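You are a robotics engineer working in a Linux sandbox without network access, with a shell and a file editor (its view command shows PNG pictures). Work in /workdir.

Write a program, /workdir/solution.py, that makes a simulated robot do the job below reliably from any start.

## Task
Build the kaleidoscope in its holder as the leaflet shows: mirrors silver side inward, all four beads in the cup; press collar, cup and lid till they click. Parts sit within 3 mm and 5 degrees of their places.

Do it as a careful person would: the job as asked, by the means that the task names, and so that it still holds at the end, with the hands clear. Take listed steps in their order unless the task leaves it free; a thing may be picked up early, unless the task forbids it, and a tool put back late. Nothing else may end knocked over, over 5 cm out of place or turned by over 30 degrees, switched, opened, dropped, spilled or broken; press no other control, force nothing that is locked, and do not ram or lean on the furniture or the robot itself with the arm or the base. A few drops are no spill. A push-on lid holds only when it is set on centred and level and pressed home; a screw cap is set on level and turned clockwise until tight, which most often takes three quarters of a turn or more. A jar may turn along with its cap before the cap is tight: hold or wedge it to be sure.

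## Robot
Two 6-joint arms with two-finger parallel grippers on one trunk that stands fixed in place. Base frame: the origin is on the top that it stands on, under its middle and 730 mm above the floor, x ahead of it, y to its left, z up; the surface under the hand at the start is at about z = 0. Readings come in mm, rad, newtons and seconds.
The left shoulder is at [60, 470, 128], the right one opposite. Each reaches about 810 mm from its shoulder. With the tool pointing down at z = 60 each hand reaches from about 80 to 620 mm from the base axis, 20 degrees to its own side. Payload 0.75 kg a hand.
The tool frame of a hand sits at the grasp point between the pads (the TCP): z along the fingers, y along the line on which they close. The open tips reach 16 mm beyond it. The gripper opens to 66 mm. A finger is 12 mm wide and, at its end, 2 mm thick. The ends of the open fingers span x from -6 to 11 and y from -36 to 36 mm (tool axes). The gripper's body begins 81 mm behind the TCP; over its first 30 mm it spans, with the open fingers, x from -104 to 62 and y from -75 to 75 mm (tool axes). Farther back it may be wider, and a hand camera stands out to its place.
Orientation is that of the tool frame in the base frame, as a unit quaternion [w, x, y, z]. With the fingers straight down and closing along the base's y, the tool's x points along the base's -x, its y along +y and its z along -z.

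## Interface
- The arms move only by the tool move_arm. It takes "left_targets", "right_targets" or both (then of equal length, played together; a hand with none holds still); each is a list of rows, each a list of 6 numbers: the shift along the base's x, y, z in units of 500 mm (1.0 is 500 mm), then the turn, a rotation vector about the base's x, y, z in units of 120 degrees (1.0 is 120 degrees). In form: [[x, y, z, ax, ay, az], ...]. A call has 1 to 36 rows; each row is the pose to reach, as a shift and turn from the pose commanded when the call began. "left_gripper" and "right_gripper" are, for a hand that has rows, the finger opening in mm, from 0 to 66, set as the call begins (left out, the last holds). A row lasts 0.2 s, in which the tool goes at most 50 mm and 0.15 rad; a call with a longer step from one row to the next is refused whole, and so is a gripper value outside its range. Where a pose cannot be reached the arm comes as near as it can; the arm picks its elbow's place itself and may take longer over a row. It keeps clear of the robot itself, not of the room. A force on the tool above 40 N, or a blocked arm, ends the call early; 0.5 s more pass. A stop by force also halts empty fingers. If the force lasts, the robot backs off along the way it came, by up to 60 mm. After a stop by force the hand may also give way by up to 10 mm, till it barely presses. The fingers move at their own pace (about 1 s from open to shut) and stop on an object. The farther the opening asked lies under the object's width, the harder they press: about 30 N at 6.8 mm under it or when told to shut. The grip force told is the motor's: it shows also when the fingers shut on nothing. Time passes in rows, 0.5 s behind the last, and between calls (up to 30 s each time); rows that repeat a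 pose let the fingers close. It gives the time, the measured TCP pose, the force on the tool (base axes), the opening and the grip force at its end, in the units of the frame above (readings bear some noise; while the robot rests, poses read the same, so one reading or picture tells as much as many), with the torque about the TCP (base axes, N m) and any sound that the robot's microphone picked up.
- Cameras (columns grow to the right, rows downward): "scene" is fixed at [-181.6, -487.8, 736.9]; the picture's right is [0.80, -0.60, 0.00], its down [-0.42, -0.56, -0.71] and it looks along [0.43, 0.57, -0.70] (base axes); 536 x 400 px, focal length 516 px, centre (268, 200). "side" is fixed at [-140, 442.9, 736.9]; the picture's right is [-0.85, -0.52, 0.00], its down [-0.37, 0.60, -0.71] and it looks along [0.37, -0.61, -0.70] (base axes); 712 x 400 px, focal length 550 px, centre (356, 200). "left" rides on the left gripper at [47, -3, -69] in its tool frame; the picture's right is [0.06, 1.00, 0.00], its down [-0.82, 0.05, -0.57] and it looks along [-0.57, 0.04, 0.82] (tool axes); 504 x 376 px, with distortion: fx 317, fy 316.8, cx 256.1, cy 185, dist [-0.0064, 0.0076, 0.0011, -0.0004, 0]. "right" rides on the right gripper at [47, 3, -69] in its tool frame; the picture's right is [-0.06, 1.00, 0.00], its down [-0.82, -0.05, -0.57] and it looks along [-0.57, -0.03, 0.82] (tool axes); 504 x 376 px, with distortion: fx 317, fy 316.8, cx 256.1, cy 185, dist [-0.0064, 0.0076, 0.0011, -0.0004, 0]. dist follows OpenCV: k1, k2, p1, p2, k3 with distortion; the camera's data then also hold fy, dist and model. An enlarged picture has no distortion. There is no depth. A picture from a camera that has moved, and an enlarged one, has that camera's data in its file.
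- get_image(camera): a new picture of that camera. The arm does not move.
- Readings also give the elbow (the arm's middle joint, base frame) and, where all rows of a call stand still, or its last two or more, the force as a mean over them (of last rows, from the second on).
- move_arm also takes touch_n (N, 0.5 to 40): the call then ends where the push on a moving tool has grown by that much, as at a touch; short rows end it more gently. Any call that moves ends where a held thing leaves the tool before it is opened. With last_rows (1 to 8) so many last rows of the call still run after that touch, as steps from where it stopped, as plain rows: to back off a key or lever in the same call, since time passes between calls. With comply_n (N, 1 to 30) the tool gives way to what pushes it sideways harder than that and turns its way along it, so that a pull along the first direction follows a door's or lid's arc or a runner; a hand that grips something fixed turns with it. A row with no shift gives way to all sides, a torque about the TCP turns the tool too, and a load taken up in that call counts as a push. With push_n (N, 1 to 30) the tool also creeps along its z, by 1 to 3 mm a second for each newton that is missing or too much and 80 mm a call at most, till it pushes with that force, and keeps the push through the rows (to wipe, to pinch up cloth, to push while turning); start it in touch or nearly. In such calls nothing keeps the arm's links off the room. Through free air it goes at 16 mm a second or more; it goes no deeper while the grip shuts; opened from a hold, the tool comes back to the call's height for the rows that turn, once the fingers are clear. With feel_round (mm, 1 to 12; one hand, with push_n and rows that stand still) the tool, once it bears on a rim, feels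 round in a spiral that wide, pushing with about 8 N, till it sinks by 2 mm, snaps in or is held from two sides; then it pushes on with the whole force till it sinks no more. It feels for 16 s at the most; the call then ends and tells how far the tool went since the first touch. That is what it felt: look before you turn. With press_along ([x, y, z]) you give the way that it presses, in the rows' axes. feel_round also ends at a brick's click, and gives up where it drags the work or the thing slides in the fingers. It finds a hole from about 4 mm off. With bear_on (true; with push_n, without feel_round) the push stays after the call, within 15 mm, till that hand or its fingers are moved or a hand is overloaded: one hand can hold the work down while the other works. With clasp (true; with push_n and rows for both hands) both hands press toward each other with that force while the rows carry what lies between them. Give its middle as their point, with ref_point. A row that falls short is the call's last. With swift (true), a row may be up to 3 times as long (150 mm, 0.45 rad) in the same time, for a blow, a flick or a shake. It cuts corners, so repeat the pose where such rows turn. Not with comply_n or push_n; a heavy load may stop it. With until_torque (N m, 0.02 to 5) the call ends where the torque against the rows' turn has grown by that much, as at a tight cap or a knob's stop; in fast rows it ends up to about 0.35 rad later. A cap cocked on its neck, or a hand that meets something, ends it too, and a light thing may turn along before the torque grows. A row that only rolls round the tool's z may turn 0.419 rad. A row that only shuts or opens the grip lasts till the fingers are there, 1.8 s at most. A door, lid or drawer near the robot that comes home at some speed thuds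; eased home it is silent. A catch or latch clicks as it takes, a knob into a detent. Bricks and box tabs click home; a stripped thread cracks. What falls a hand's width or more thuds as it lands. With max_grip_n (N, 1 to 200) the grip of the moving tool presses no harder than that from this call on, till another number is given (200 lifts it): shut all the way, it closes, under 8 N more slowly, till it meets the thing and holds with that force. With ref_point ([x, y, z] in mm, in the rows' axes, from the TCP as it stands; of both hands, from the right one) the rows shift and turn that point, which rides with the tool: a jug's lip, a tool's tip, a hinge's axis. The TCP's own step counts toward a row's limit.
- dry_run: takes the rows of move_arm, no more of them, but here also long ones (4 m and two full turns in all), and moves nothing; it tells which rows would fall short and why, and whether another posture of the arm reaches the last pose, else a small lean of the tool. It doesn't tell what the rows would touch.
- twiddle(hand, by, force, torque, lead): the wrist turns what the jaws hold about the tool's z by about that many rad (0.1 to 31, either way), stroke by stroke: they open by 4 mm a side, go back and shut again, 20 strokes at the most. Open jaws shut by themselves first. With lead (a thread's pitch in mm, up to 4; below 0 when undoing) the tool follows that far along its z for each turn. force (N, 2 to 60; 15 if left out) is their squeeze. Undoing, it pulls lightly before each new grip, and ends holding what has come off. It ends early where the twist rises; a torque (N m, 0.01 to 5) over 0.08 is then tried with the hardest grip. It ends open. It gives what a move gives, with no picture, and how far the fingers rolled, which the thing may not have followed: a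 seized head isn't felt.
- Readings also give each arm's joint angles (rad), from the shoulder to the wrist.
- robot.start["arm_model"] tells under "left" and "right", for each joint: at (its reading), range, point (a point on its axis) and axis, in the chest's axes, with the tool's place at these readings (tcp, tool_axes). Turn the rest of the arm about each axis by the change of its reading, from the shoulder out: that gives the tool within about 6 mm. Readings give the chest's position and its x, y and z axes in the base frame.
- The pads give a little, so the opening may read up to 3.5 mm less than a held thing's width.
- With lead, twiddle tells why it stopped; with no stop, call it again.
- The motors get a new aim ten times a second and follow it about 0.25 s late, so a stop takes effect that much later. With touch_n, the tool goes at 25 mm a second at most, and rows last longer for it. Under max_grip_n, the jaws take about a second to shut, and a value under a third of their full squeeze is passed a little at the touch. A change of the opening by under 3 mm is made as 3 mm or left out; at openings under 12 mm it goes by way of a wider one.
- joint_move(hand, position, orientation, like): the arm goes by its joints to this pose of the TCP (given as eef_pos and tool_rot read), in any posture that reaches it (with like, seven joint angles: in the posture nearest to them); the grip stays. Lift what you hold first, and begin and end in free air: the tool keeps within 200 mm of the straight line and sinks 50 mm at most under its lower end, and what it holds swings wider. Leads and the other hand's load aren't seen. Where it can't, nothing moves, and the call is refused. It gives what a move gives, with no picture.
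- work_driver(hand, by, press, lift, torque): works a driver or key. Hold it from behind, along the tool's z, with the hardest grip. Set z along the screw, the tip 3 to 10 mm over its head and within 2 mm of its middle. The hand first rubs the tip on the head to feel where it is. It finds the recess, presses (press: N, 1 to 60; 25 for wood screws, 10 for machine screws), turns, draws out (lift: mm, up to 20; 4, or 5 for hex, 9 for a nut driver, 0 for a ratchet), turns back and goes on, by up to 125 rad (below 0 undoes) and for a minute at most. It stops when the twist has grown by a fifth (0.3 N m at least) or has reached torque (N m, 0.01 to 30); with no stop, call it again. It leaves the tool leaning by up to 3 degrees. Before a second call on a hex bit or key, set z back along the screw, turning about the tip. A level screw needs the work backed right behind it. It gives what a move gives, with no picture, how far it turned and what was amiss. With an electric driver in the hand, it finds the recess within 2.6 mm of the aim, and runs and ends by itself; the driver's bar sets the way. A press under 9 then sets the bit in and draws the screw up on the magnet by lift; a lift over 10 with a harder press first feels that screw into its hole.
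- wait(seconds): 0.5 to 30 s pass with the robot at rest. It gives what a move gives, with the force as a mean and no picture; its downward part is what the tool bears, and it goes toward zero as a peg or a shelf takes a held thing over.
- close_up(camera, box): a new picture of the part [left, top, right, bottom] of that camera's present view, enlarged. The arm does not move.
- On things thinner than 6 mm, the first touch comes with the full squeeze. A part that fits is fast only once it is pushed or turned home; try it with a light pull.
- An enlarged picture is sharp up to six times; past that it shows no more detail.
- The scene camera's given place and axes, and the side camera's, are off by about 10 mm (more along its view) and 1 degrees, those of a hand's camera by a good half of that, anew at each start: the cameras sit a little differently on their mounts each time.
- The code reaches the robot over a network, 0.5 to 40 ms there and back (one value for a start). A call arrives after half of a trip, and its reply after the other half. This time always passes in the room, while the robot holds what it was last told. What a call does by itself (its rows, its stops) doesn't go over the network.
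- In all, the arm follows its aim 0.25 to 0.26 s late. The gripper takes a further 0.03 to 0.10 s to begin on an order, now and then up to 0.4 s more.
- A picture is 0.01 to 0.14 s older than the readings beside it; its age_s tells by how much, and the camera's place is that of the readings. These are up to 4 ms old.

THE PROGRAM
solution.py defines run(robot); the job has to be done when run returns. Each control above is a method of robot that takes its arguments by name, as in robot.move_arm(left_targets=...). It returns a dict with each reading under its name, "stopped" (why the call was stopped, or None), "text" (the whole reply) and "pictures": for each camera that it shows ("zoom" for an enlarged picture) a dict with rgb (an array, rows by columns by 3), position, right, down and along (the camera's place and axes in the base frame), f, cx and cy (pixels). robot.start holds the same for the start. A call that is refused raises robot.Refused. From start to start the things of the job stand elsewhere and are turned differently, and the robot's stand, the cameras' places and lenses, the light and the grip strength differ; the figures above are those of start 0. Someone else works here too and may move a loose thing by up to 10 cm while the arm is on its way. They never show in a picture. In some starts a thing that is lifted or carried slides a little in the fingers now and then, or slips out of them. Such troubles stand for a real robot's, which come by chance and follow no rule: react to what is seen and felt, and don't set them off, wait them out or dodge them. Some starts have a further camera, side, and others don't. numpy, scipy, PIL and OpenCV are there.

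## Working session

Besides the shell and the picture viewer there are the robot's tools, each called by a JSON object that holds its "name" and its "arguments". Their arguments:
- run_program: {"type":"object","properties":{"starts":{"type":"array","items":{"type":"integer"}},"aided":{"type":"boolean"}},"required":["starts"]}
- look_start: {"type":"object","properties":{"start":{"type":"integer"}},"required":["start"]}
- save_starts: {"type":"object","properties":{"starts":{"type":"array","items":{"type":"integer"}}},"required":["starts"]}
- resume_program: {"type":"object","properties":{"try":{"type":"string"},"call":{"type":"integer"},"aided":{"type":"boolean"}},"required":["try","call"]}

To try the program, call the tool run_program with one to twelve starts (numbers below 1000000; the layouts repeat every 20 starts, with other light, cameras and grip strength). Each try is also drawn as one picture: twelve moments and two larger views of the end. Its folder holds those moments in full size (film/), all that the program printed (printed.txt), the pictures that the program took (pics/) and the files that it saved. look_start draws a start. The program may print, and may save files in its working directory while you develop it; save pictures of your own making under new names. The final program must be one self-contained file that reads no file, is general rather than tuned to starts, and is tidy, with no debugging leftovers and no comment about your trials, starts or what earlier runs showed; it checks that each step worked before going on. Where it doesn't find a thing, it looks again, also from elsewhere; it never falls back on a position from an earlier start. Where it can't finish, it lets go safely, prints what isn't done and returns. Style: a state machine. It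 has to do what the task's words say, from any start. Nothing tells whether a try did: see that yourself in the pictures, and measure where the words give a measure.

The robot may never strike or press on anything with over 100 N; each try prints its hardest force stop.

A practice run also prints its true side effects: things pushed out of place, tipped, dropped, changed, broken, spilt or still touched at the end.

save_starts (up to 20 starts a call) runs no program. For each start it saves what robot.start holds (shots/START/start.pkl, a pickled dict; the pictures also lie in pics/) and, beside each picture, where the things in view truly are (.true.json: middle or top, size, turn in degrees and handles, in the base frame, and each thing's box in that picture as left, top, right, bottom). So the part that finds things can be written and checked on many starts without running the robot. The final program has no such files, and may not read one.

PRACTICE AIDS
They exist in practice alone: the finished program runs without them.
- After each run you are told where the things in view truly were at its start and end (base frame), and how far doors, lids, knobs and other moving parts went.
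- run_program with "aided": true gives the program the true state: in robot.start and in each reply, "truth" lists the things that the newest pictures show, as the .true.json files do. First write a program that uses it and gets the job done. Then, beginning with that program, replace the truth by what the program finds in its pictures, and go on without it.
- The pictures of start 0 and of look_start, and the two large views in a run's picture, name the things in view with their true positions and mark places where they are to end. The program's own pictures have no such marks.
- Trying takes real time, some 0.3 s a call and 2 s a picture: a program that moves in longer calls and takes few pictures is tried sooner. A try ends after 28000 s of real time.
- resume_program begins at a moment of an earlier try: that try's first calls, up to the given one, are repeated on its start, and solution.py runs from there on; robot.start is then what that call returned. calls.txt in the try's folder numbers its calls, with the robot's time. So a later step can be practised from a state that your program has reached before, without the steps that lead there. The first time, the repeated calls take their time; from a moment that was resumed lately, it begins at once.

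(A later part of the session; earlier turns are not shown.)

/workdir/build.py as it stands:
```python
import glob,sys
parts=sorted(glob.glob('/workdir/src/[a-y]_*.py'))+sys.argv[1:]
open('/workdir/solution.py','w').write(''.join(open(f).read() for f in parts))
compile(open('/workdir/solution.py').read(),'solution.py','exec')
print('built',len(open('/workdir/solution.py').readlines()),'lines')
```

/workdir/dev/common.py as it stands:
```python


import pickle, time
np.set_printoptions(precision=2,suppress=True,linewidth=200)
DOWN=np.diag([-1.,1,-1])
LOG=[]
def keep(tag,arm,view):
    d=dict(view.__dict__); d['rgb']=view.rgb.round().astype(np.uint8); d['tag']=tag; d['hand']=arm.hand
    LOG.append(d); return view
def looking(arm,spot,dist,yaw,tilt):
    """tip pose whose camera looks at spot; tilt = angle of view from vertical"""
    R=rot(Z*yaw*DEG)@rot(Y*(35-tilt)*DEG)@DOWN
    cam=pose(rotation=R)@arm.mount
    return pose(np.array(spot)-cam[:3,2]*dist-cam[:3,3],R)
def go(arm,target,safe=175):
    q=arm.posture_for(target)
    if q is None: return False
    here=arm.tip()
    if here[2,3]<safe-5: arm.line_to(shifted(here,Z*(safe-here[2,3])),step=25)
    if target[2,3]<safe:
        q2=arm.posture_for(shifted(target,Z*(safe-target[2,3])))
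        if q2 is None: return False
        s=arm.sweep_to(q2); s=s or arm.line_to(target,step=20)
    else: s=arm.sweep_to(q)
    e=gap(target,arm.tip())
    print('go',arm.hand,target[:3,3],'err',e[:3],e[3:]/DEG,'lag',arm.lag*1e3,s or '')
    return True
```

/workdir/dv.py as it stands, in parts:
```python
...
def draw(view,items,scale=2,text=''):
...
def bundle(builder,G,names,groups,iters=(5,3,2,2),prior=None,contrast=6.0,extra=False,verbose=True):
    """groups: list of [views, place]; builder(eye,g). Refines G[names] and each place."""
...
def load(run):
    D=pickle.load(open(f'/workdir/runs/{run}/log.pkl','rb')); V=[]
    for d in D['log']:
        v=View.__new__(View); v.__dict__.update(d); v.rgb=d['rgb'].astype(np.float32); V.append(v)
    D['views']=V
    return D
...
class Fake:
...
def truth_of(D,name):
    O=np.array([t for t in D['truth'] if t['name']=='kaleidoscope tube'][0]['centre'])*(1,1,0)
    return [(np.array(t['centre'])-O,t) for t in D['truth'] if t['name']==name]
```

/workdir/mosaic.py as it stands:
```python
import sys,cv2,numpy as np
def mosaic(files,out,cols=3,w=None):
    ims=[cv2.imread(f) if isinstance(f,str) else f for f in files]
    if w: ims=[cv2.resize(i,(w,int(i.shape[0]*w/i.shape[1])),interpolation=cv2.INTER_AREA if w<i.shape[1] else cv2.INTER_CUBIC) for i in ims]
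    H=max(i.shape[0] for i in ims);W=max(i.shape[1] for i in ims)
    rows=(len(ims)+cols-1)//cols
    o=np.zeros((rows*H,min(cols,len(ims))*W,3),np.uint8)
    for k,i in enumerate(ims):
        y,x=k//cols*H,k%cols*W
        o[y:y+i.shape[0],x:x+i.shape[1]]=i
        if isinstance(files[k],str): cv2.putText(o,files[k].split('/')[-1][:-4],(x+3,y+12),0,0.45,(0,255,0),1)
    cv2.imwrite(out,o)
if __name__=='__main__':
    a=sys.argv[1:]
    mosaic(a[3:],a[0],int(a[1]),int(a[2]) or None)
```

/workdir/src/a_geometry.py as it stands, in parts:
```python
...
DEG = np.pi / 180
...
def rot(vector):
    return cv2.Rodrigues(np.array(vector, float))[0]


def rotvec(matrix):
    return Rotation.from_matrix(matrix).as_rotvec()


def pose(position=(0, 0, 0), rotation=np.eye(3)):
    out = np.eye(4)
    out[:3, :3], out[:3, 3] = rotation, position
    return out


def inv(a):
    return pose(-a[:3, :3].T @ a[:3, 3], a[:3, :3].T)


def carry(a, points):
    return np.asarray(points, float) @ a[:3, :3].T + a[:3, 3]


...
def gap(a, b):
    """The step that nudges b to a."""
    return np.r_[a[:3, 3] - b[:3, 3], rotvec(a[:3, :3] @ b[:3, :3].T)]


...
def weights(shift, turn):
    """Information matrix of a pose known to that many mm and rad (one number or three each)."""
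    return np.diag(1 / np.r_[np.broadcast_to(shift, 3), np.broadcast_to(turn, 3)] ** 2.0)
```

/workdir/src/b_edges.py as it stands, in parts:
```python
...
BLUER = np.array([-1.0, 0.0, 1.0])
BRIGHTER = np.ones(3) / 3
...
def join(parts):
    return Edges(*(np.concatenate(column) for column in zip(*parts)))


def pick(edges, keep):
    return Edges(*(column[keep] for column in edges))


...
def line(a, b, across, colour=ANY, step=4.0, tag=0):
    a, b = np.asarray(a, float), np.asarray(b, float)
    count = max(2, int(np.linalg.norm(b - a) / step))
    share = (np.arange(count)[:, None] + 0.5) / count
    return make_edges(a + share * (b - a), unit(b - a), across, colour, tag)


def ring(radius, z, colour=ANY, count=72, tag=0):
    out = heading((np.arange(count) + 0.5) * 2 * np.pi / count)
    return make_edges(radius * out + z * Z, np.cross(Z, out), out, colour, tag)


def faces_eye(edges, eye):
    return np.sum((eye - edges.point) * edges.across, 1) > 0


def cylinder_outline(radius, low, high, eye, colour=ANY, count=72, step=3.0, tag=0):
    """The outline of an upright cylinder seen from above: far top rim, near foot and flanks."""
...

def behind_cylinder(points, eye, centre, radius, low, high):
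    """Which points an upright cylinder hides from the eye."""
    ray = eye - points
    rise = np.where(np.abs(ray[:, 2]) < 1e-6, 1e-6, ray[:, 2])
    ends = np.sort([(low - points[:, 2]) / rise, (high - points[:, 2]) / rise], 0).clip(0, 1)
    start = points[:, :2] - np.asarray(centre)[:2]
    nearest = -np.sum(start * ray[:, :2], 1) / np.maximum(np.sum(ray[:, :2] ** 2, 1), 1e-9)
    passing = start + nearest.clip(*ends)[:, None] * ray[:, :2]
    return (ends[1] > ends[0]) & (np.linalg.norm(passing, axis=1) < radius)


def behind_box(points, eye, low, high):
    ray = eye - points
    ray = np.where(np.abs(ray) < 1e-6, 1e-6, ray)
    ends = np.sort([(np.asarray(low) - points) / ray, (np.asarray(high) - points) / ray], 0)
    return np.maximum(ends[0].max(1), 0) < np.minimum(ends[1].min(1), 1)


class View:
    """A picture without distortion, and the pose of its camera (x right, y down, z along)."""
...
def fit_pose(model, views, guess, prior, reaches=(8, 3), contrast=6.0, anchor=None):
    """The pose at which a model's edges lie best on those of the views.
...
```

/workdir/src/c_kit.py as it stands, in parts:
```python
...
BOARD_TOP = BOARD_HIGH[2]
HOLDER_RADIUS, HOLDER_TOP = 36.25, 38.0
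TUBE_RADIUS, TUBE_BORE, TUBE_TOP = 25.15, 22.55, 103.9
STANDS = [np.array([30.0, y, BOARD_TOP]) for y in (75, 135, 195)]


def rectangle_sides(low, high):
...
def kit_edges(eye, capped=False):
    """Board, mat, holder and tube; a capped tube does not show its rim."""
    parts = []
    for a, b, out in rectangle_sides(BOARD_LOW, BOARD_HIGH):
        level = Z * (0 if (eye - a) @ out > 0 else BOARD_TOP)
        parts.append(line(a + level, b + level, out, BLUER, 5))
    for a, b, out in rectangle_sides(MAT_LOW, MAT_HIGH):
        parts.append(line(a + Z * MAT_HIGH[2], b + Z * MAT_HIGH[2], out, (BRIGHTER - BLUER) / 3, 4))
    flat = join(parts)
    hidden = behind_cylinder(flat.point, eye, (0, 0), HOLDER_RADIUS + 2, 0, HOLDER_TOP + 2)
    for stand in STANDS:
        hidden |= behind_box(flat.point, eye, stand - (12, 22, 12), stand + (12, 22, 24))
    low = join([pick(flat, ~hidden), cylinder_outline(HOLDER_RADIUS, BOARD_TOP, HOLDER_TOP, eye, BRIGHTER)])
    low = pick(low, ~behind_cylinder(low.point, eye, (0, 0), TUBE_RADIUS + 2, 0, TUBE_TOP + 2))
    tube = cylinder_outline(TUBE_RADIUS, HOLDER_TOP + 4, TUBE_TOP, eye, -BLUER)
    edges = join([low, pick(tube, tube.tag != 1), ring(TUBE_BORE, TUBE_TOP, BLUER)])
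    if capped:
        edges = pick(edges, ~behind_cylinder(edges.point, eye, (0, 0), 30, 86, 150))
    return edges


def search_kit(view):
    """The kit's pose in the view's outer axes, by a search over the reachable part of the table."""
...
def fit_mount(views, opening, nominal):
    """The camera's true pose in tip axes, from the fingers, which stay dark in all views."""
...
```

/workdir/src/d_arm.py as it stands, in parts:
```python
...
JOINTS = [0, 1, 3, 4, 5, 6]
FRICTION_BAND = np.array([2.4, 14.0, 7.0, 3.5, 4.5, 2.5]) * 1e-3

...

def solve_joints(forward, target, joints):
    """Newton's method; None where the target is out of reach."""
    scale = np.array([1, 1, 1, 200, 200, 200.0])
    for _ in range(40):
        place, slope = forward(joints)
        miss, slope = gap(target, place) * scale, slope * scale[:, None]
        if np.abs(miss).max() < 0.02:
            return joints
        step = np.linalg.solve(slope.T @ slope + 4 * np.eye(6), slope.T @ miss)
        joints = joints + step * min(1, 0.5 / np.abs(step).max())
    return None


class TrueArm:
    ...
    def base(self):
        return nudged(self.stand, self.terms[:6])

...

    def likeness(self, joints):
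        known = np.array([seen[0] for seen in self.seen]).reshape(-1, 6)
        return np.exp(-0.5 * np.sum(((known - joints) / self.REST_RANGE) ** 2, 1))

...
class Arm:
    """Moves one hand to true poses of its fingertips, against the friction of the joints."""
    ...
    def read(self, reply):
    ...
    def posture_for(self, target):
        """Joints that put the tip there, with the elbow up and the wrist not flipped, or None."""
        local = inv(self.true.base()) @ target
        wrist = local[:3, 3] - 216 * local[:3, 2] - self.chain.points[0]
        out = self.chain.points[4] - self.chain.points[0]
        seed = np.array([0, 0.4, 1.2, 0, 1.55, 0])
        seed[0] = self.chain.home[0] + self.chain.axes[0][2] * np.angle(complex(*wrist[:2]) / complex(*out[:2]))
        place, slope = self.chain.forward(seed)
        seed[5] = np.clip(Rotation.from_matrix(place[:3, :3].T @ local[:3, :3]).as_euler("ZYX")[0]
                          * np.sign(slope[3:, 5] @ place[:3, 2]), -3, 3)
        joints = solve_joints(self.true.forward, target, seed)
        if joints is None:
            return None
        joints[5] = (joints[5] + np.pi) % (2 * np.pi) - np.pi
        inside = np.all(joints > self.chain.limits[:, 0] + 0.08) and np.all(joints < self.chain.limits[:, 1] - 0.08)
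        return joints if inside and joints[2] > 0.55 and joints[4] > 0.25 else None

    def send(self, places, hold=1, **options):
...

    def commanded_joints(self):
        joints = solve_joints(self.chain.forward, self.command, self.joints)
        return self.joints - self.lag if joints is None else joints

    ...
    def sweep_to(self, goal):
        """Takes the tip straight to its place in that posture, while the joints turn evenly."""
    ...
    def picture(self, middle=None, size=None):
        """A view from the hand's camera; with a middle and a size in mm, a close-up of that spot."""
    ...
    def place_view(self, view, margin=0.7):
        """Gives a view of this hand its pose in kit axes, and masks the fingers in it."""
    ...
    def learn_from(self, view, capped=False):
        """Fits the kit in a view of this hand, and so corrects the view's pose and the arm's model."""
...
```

View /workdir/pics/m.png

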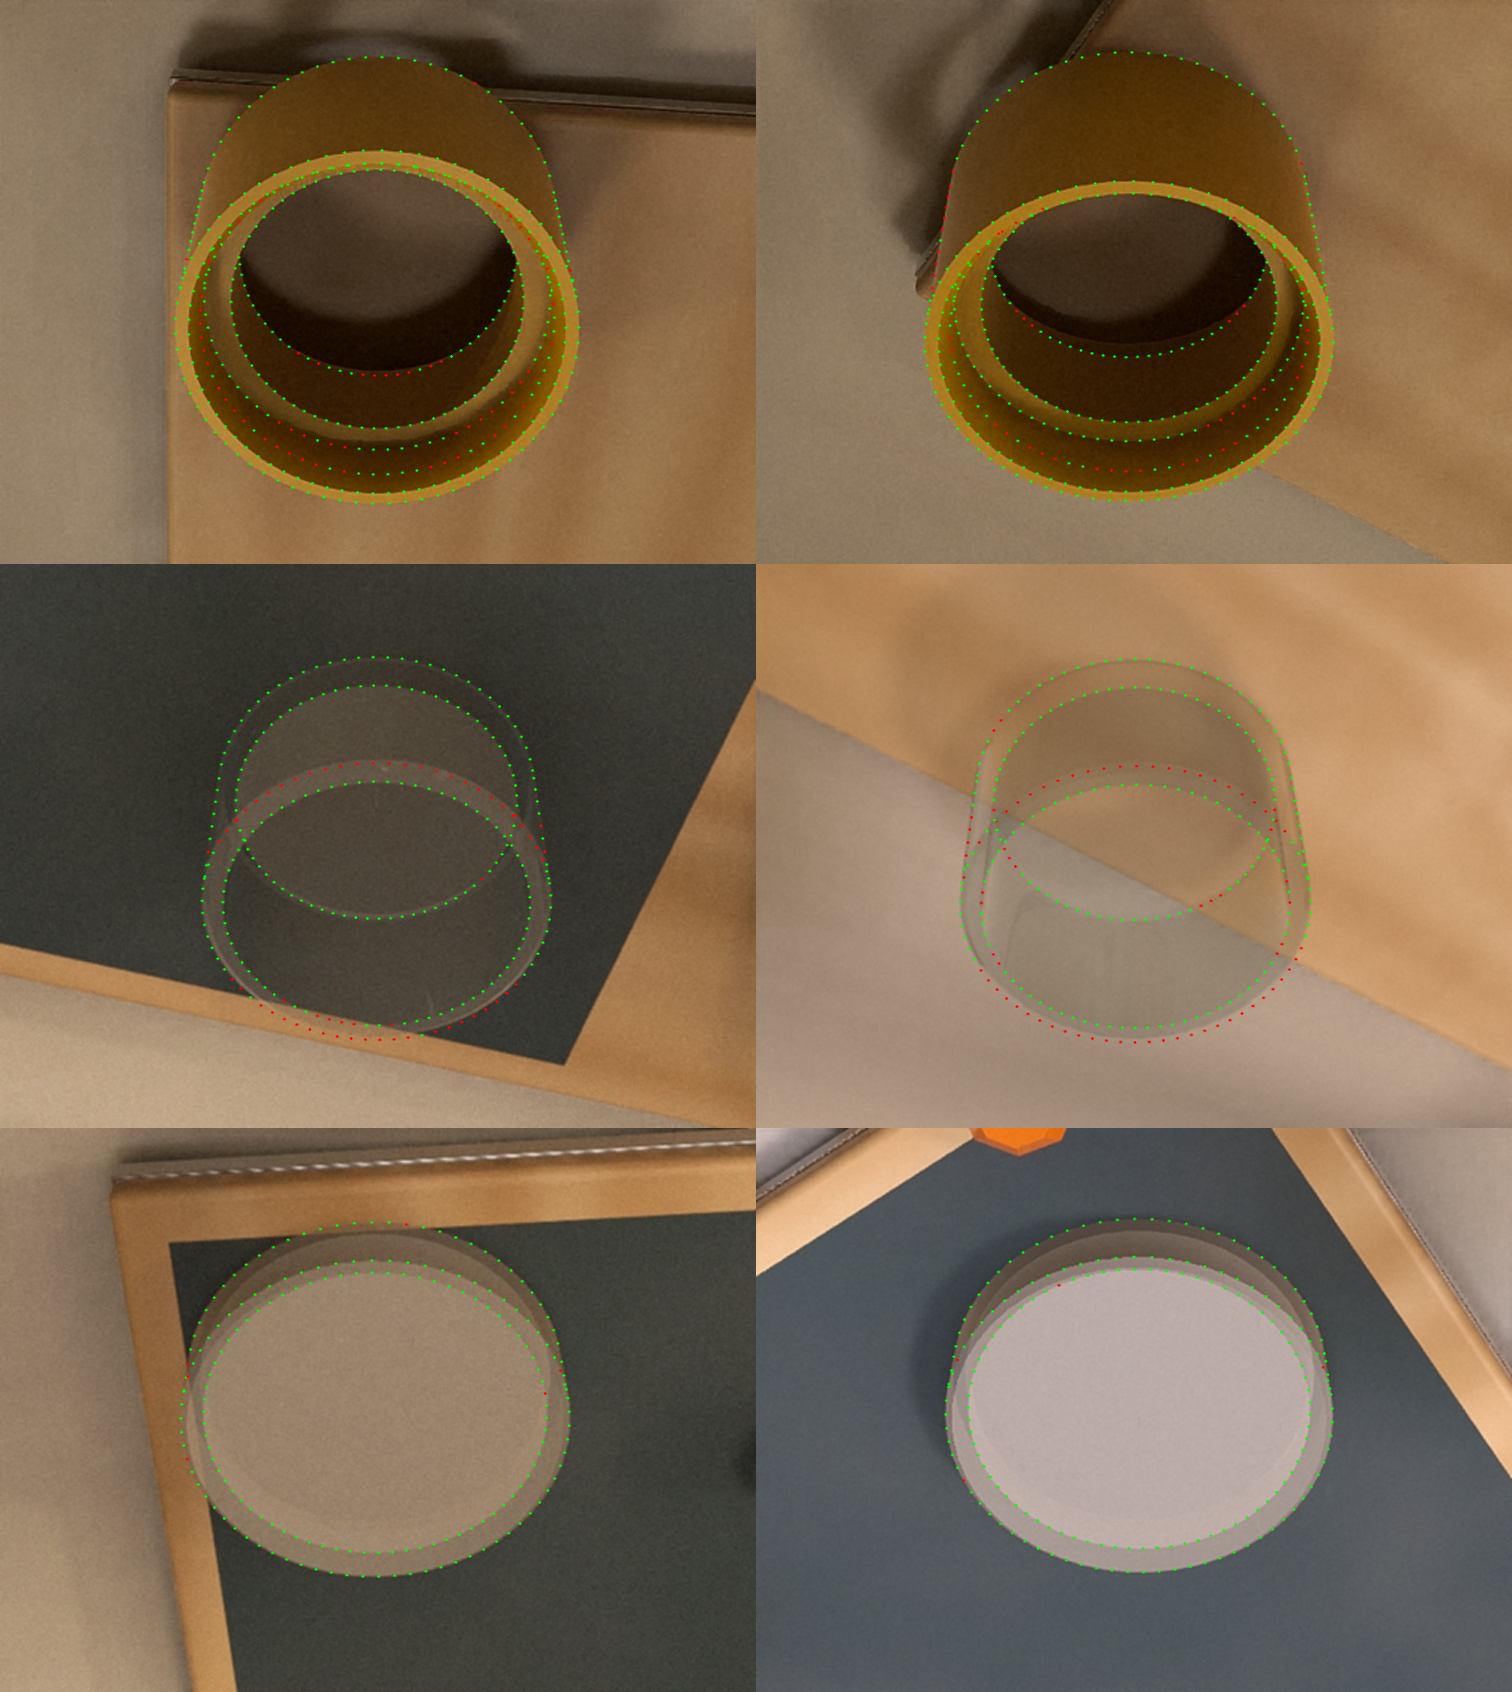

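```bash
cd /workdir && python3 - <<'E'
s=open('src/b_edges.py').read()
s=s.replace('''def behind_cylinder(points''','''def box_outline(low, high, eye, colour, step=3.0, blank=None):
    """The border of a box's faces that the eye sees; the face with the normal blank does not count."""
    middle, half = (np.asarray(high, float) + low) / 2, (np.asarray(high, float) - low) / 2
    normals = np.r_[np.eye(3), -np.eye(3)]
    shown = [(eye - middle) @ n > half @ np.abs(n) and not np.array_equal(n, blank) for n in normals]
    parts = []
    for face, face_shown in zip(normals, shown):
        for beside, beside_shown in zip(normals, shown):
            if face_shown and not beside_shown and face @ beside == 0:
                centre, along = middle + half * (face + beside), half * np.cross(face, beside)
                parts.append(line(centre - along, centre + along, beside, colour, min(step, np.linalg.norm(along) / 2)))
    return join(parts)


def behind_cylinder(points''')
open('src/b_edges.py','w').write(s)
E
cat > dev/an_parts2.py <<'E'
from dv import *
DS=[load(r) for r in('006_start1','006_start2')]
for D,P in zip(DS,pickle.load(open('dev/poses6.pkl','rb'))):
    for v,(p,f) in zip(D['views'],P): v.pose,v.free=p,f
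def cup(eye,g):
    top=ring(g['R'],g['H'],tag=5)
    return join([cylinder_outline(g['R'],g['z0'],g['H'],eye),pick(top,faces_eye(top,eye)),ring(g['r1'],30,tag=6),ring(g['r2'],g['z2'],tag=7)])
G=dict(R=25.1,H=28.7,z0=0.5,r1=22.1,r2=22.1,z2=3.4); gs=[]
for D in DS:
    c,t=truth_of(D,'bead cup')[0]; vs=[v for v in D['views'] if v.tag=='bead cup']
    P=fit_pose(lambda e:cup(e,G),vs,pose(c*(1,1,0)+12*Z),weights((2,2,.5),.3*DEG),(8,4),2.5).pose; print(P[:3,3])
    gs+=[[[v],P] for v in vs]
bundle(cup,G,list(G),gs,iters=(4,3,2,2,2),prior=weights((1,1,.1),.05*DEG),contrast=2.5)
ims=[]
def stand(eye,g): return box_outline((-g['a'],-g['b'],0),(g['a'],g['b'],g['h']),eye,BRIGHTER,1.5)
G=dict(a=8,b=21,h=20); gs=[[[v],pose(STANDS[2])] for D in DS for v in D['views'] if v.tag=='mirror']
bundle(stand,G,list(G),gs,iters=(14,10,6,3,2),prior=weights((.5,.5,.1),.05*DEG),contrast=4)
def mirror(eye,g): return box_outline((-g['t'],-g['w'],0),(g['t'],g['w'],g['L']),eye,-BLUER,2,blank=-X)
GM=dict(t=1,w=15,L=102); gm=[[[v],pose(STANDS[2])] for D in DS for v in D['views'] if v.tag=='mirror']
def mir(eye,g):
    e=mirror(eye,g); return pick(e,e.point[:,2]>24)
bundle(mir,GM,list(GM),gm,iters=(8,6,3,2),prior=weights((1,1,.1),.5*DEG),contrast=4)
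for g in gm: print(g[1][:3,3],rotvec(g[1][:3,:3])/DEG)
for k in (0,1,2,3,5,7): ims.append(draw(gs[k][0][0],[(lambda e:stand(e,G),gs[k][1]),(lambda e:mir(e,GM),gm[k][1])],1.5))
mosaic(ims,'pics/m.png',2)
E
python3 - < dev/an_parts2.py
```

```text
[ 25.46 -95.41  12.25]
[-105.74  141.08   12.28]
R=25.13(0.00) H=28.99(0.01) z0=0.72(0.02) r1=22.05(0.01) r2=22.07(0.01) z2=3.86(0.02) []
0:n391,0.84,-0.03,0.21| 1:n257,0.80,+0.01,0.18| 2:n144,0.77,+0.26,0.64| 5:n257,0.79,-0.02,0.20| 6:n648,0.79,+0.01,0.17| 7:n648,0.81,+0.02,0.25|
a=8.58(0.02) b=20.33(0.02) h=20.55(0.06) []
0:n816,0.73,-0.01,0.27|
t=1.23(0.01) w=15.15(0.03) L=102.19(0.12) []
0:n718,0.98,-0.03,0.10|
[ 29.86 196.16  12.02] [-0.39  0.02 -0.11]
[ 31.55 194.55  12.07] [ 0.05 -0.31 -0.08]
[ 30.04 195.46  12.09] [ 0.1  -0.38  0.02]
[ 29.8  195.12  12.01] [-0.19  0.18 -0.3 ]
[ 30.05 196.55  12.01] [-0.34 -0.14 -0.09]
[ 30.84 197.23  11.98] [ 0.04 -0.62  0.  ]
[ 30.25 196.09  12.12] [ 0.04 -0.24  0.09]
[ 30.83 194.92  11.99] [-0.07  0.27 -0.5 ]
```

View /workdir/pics/m.png

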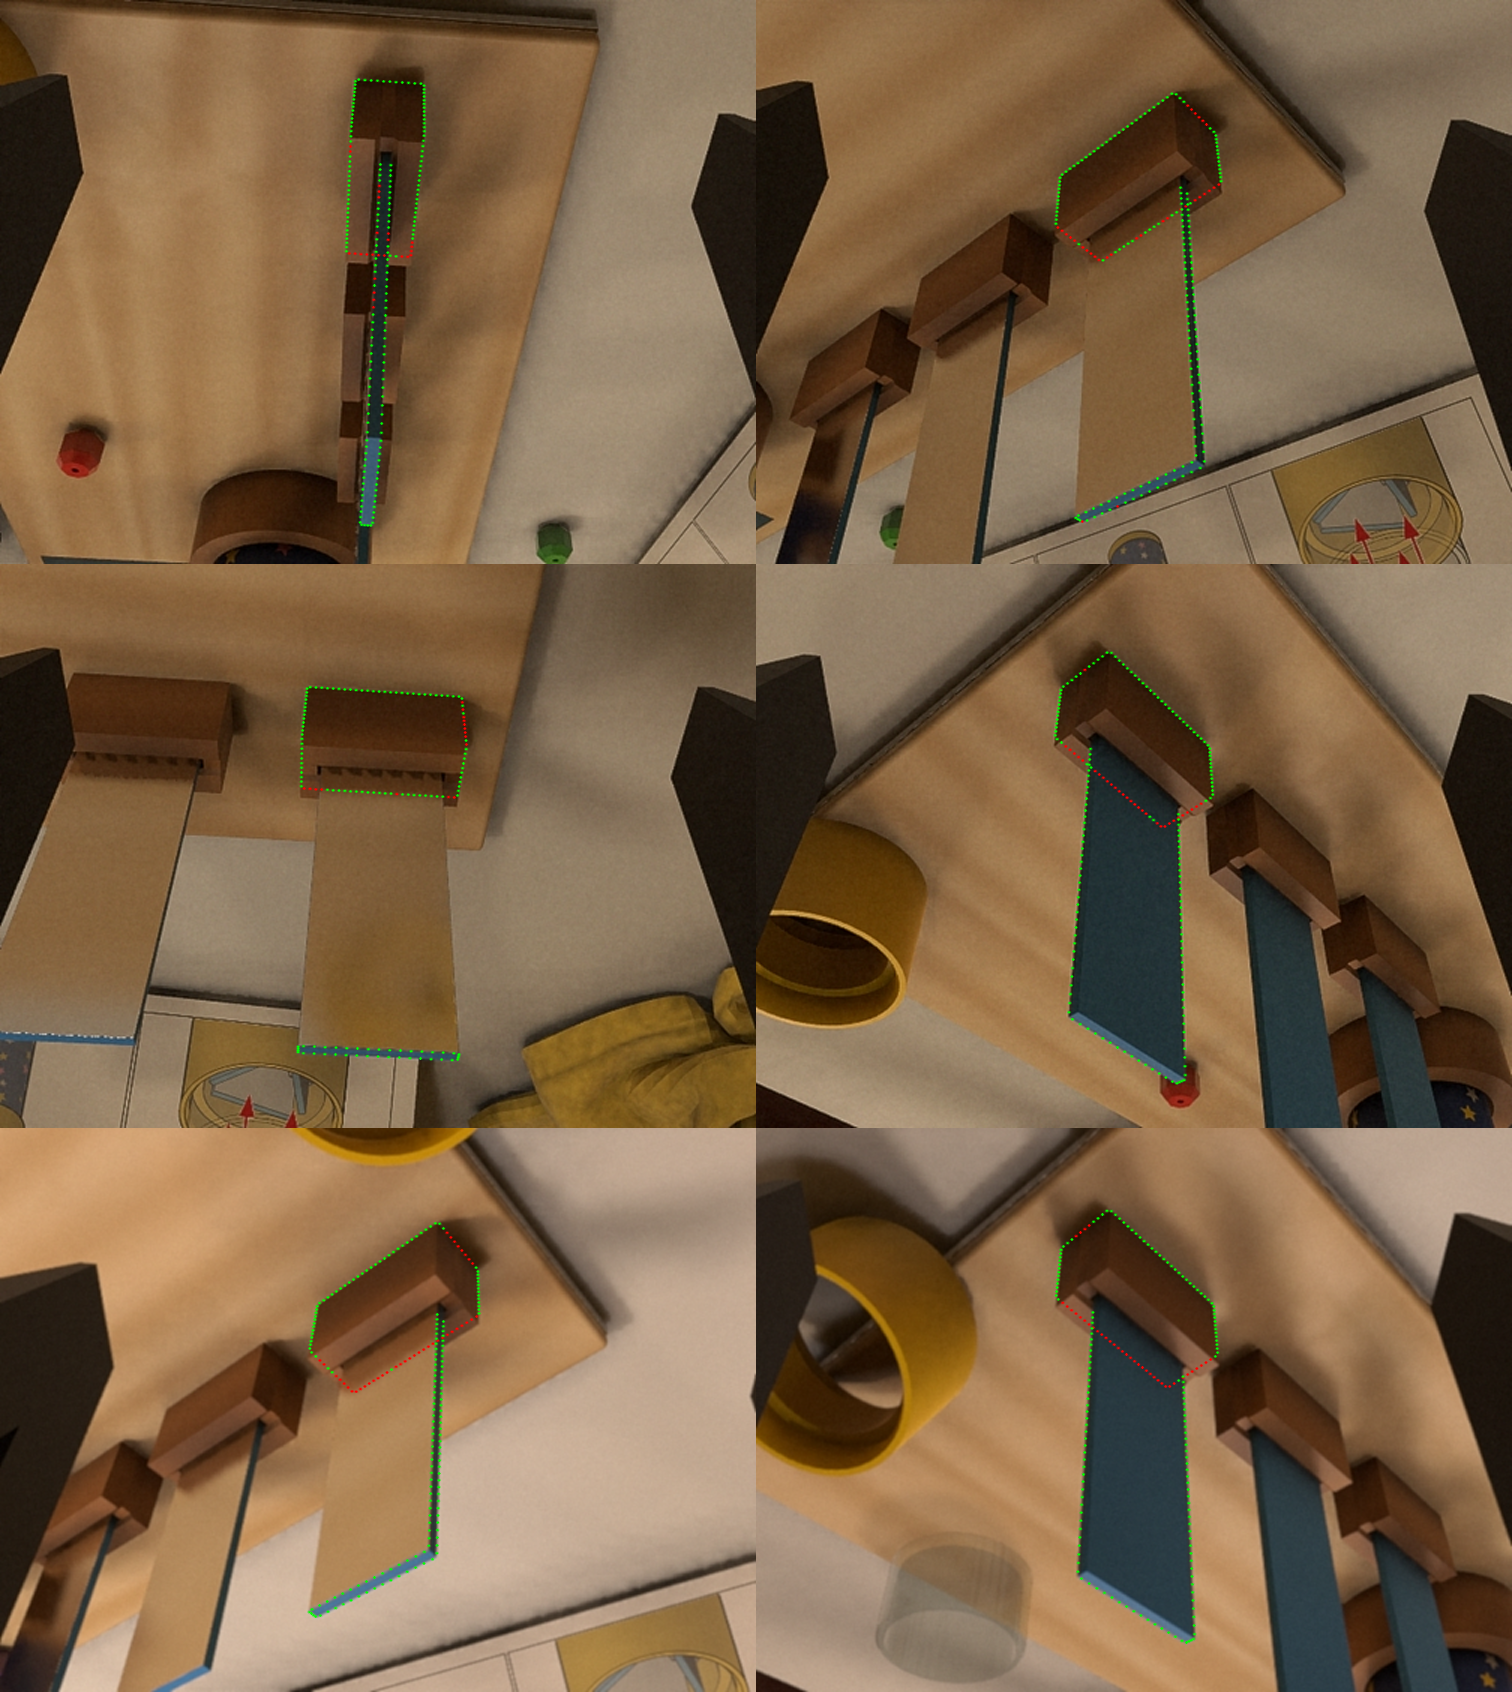

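```bash
cd /workdir && python3 - <<'E'
s=open('src/c_kit.py').read()
s=s.replace('''STANDS = [np.array([30.0, y, BOARD_TOP]) for y in (75, 135, 195)]
''','''STANDS = [np.array([30.0, y, BOARD_TOP]) for y in (75, 135, 195)]
STAND_LOW, STAND_HIGH = np.array([-8.5, -20.3, 0.0]), np.array([8.5, 20.3, 20.4])
''')
s=s.replace('''    """Board, mat, holder and tube; a capped tube does not show its rim."""''','''    """Board, mat, stands, holder and tube; a capped tube does not show its rim."""''')
s=s.replace('''    flat = join(parts)
    hidden = behind_cylinder(flat.point, eye, (0, 0), HOLDER_RADIUS + 2, 0, HOLDER_TOP + 2)
    for stand in STANDS:
        hidden |= behind_box(flat.point, eye, stand - (12, 22, 12), stand + (12, 22, 24))
''','''    for stand in STANDS:
        outline = box_outline(stand + STAND_LOW, stand + STAND_HIGH, eye, BRIGHTER)
        parts.append(pick(outline, outline.point[:, 2] < BOARD_TOP + STAND_HIGH[2] - 0.1))
    flat = join(parts)
    hidden = behind_cylinder(flat.point, eye, (0, 0), HOLDER_RADIUS + 2, 0, HOLDER_TOP + 2)
    for stand in STANDS:
        hidden |= behind_box(flat.point, eye, stand + STAND_LOW + 0.2, stand + STAND_HIGH - 0.2)
''')
open('src/c_kit.py','w').write(s)
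s=open('src/d_arm.py').read()
s=s.replace("FRICTION_BAND = np.array([2.4, 14.0, 7.0, 3.5, 4.5, 2.5]) * 1e-3","FRICTION_BAND = np.array([2.0, 14.0, 5.0, 3.0, 2.5, 1.5]) * 1e-3\nELBOW_LIMIT = 535.0")
s=s.replace('''def solve_joints(''','''    def elbow(self, joints):
        point = self.points[2]
        for j in (1, 0):
            point = self.points[j] + rot(self.axes[j] * (joints[j] - self.home[j])) @ (point - self.points[j])
        return point


def solve_joints(''').replace("axes.T]\n\n\n    def elbow","axes.T]\n\n    def elbow")
s=s.replace('''    def likeness(self''','''    def elbow(self, joints):
        return carry(self.base(), self.chain.elbow(joints + self.terms[12:18]))

    def likeness(self''')
s=s.replace('''        return joints if inside and joints[2] > 0.55 and joints[4] > 0.25 else None
''','''        bent = joints[2] > 0.5 and joints[4] > 0.25
        return joints if inside and bent and self.true.elbow(joints)[1] < ELBOW_LIMIT else None
''')
s=s.replace('''    def commanded_joints(self):''','''    def anchor(self):
        """Gives the present command anew as a whole pose, so that later rows start from a known one."""
        turn = Rotation.from_matrix(self.command[:3, :3]).as_quat()
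        self.read(self.robot.joint_move(hand=self.hand, position=self.command[:3, 3].tolist(),
                                        orientation=np.roll(turn, 1).tolist(), like=self.reply[self.hand + "_joint angles"]))

    def commanded_joints(self):''')
open('src/d_arm.py','w').write(s)
E
cat >> dev/common.py <<'E'
MOVES=[]
_send=Arm.send
def send(self,places,hold=1,**o):
    q0=self.joints; path=[]; q=q0
    for p in places[-8:]:
        q=solve_joints(self.chain.forward,p,q if q is not None else q0); path.append(q)
    r=_send(self,places,hold,**o)
    MOVES.append(dict(hand=self.hand,q0=q0,path=path,q=self.joints,hold=hold,o=o,stop=r,F=self.force,M=self.reply[self.hand+'_moment'],w=self.opening))
    return r
Arm.send=send
def all_truth(robot):
    truth={}
    for c in ('scene','side'):
        try: r=robot.get_image(camera=c)
        except robot.Refused: continue
        for t in r['truth']: truth[(t['name'],tuple(t['centre']))]=t
    for t in robot.start['truth']: truth.setdefault((t['name'],tuple(t['centre'])),t)
    return list(truth.values())
def dump(robot,arms,**k):
    pickle.dump(dict(log=LOG,moves=MOVES,arms={h:dict(mount=a.mount,terms=a.true.terms,stand=a.true.stand,seen=a.true.seen,rest=a.true.rest) for h,a in arms.items()},start={k:v for k,v in robot.start.items()},**k),open('log.pkl','wb'))
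E
cat > dev/z3.py <<'E'
def run(robot):
    kit=search_kit(View(robot.start['pictures']['scene'])).pose
    kit=pose(kit[:3,3]*(1,1,0),rot(Z*rotvec(kit[:3,:3])[2]))
    arms={h:Arm(robot,h) for h in('left','right')}
    for a in arms.values(): a.true.stand=inv(kit)
    park={h:inv(kit)@pose((270,s*390,230),DOWN) for h,s in(('left',1),('right',-1))}
    for h,a in arms.items():
        a.sweep_to(a.posture_for(park[h])); a.anchor(); a.lag*=0
    truth=all_truth(robot)
    for h,s in(('left',1),('right',-1)):
        a=arms[h]; views=[]
        for spot,dist,yaw,tilt in[((-10,50),330,90,22),((30,110),330,150,20),((-10,170),300,80,8),((-60,120),330,20,15),((-20,130),320,-45,22)]:
            T=looking(a,(spot[0],s*spot[1],12),dist,-s*yaw,tilt); q=a.posture_for(T)
            if q is None: print('no',h,spot); continue
            st=a.sweep_to(q); views.append(a.picture())
            if st: print(st)
        m,fit=fit_mount(views,views[0].opening,a.mount)
        print('mount',gap(m,a.mount)[:3],fit.found,fit.share); a.mount=m; out=[]
        for v in views:
            a.place_view(v); before=v.pose; f=a.learn_from(v); keep('over',a,v)
            out.append(f and (f.found,round(f.share,2),round(float(np.linalg.norm(gap(v.pose,before)[:3])),1)))
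        print(out)
        a.sweep_to(a.posture_for(a.true.base()@kit@park[h]))
    dump(robot,arms,truth=truth)
E
python3 build.py dev/common.py dev/z3.py; python3 - <<'E'
from dv import *
exec(open('dev/common.py').read())
for s0 in (0,1):
  st=pickle.load(open(f'shots/{s0}/start.pkl','rb'))
  for h,s in(('left',1),('right',-1)):
    a=Arm(Fake(st),h); a.true.stand=pose((-183,10 if s0==0 else -40,0))
    for spot,dist,yaw,tilt in[((-10,50),330,90,22),((30,110),330,150,20),((-10,170),300,80,8),((-60,120),330,20,15),((-20,130),320,-45,22)]:
        T=looking(a,(spot[0],s*spot[1],12),dist,-s*yaw,tilt); q=a.posture_for(T); print(h,T[:3,3],q,q is not None and a.true.elbow(q))
E
```

```text
built 783 lines
left [-18.3  149.45 225.07] [ 1.3   0.13  1.39 -0.06  1.84 -0.28] [-97.47 386.65 418.21]
left [105.49 163.17 228.41] [ 1.1   0.1   1.42 -0.26  1.63 -1.54] [-82.18 400.23 420.49]
left [-24.25 208.87 213.11] [ 1.27  0.1   1.53 -0.06  1.98 -0.14] [-96.47 395.33 420.77]
left [-131.2   137.08  235.6 ] [1.4  0.05 1.48 0.31 1.78 1.09] [-110.25  406.15  424.6 ]
left [-82.04  56.7  215.8 ] [1.37 0.12 1.43 0.19 1.47 2.15] [-104.49  387.31  418.95]
right [ -20.07 -150.87  225.63] [ 1.29  0.05  1.48 -0.06  1.83 -0.29] [-102.43 -387.55  424.44]
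right [ 105.81 -165.4   229.02] [ 1.07  0.03  1.5  -0.26  1.61 -1.56] [ -89.5  -398.77  425.78]
right [ -26.16 -209.78  214.01] [ 1.25  0.03  1.61 -0.07  1.97 -0.15] [-101.82 -394.93  426.1 ]
right [-133.06 -135.88  236.33] [ 1.4  -0.01  1.55  0.31  1.77  1.08] [-113.34 -404.81  428.68]
right [-81.8  -54.46 216.37] [1.36 0.06 1.51 0.19 1.45 2.14] [-107.18 -384.42  423.95]
left [-18.86 150.43 225.45] [ 1.27 -0.04  1.6  -0.07  1.8  -0.31] [-109.    384.89  430.17]
left [106.05 164.13 228.83] [ 1.03 -0.05  1.6  -0.26  1.58 -1.6 ] [-99.93 391.4  430.51]
left [-24.91 209.64 213.72] [ 1.22 -0.06  1.72 -0.08  1.95 -0.19] [-109.21  391.34  431.07]
left [-132.26  136.88  236.1 ] [ 1.38 -0.11  1.67  0.3   1.76  1.06] [-118.27  404.95  432.78]
left [-82.36  55.62 216.19] [ 1.35 -0.04  1.63  0.19  1.44  2.12] [-112.83  384.58  430.28]
right [ -16.8  -149.29  225.53] [ 1.32  0.23  1.24 -0.06  1.89 -0.26] [ -91.17 -386.9   406.21]
right [ 106.08 -161.78  228.87] [ 1.13  0.2   1.28 -0.26  1.68 -1.51] [ -72.29 -402.69  409.94]
right [ -22.73 -208.88  213.52] [ 1.28  0.2   1.39 -0.06  2.02 -0.12] [ -89.76 -397.46  410.49]
right [-130.48 -138.42  236.04] [1.41 0.15 1.35 0.31 1.81 1.11] [-106.21 -407.56  415.73]
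right [-82.99 -57.87 216.27] [1.39 0.22 1.29 0.19 1.5  2.17] [-100.6  -388.99  408.04]
```

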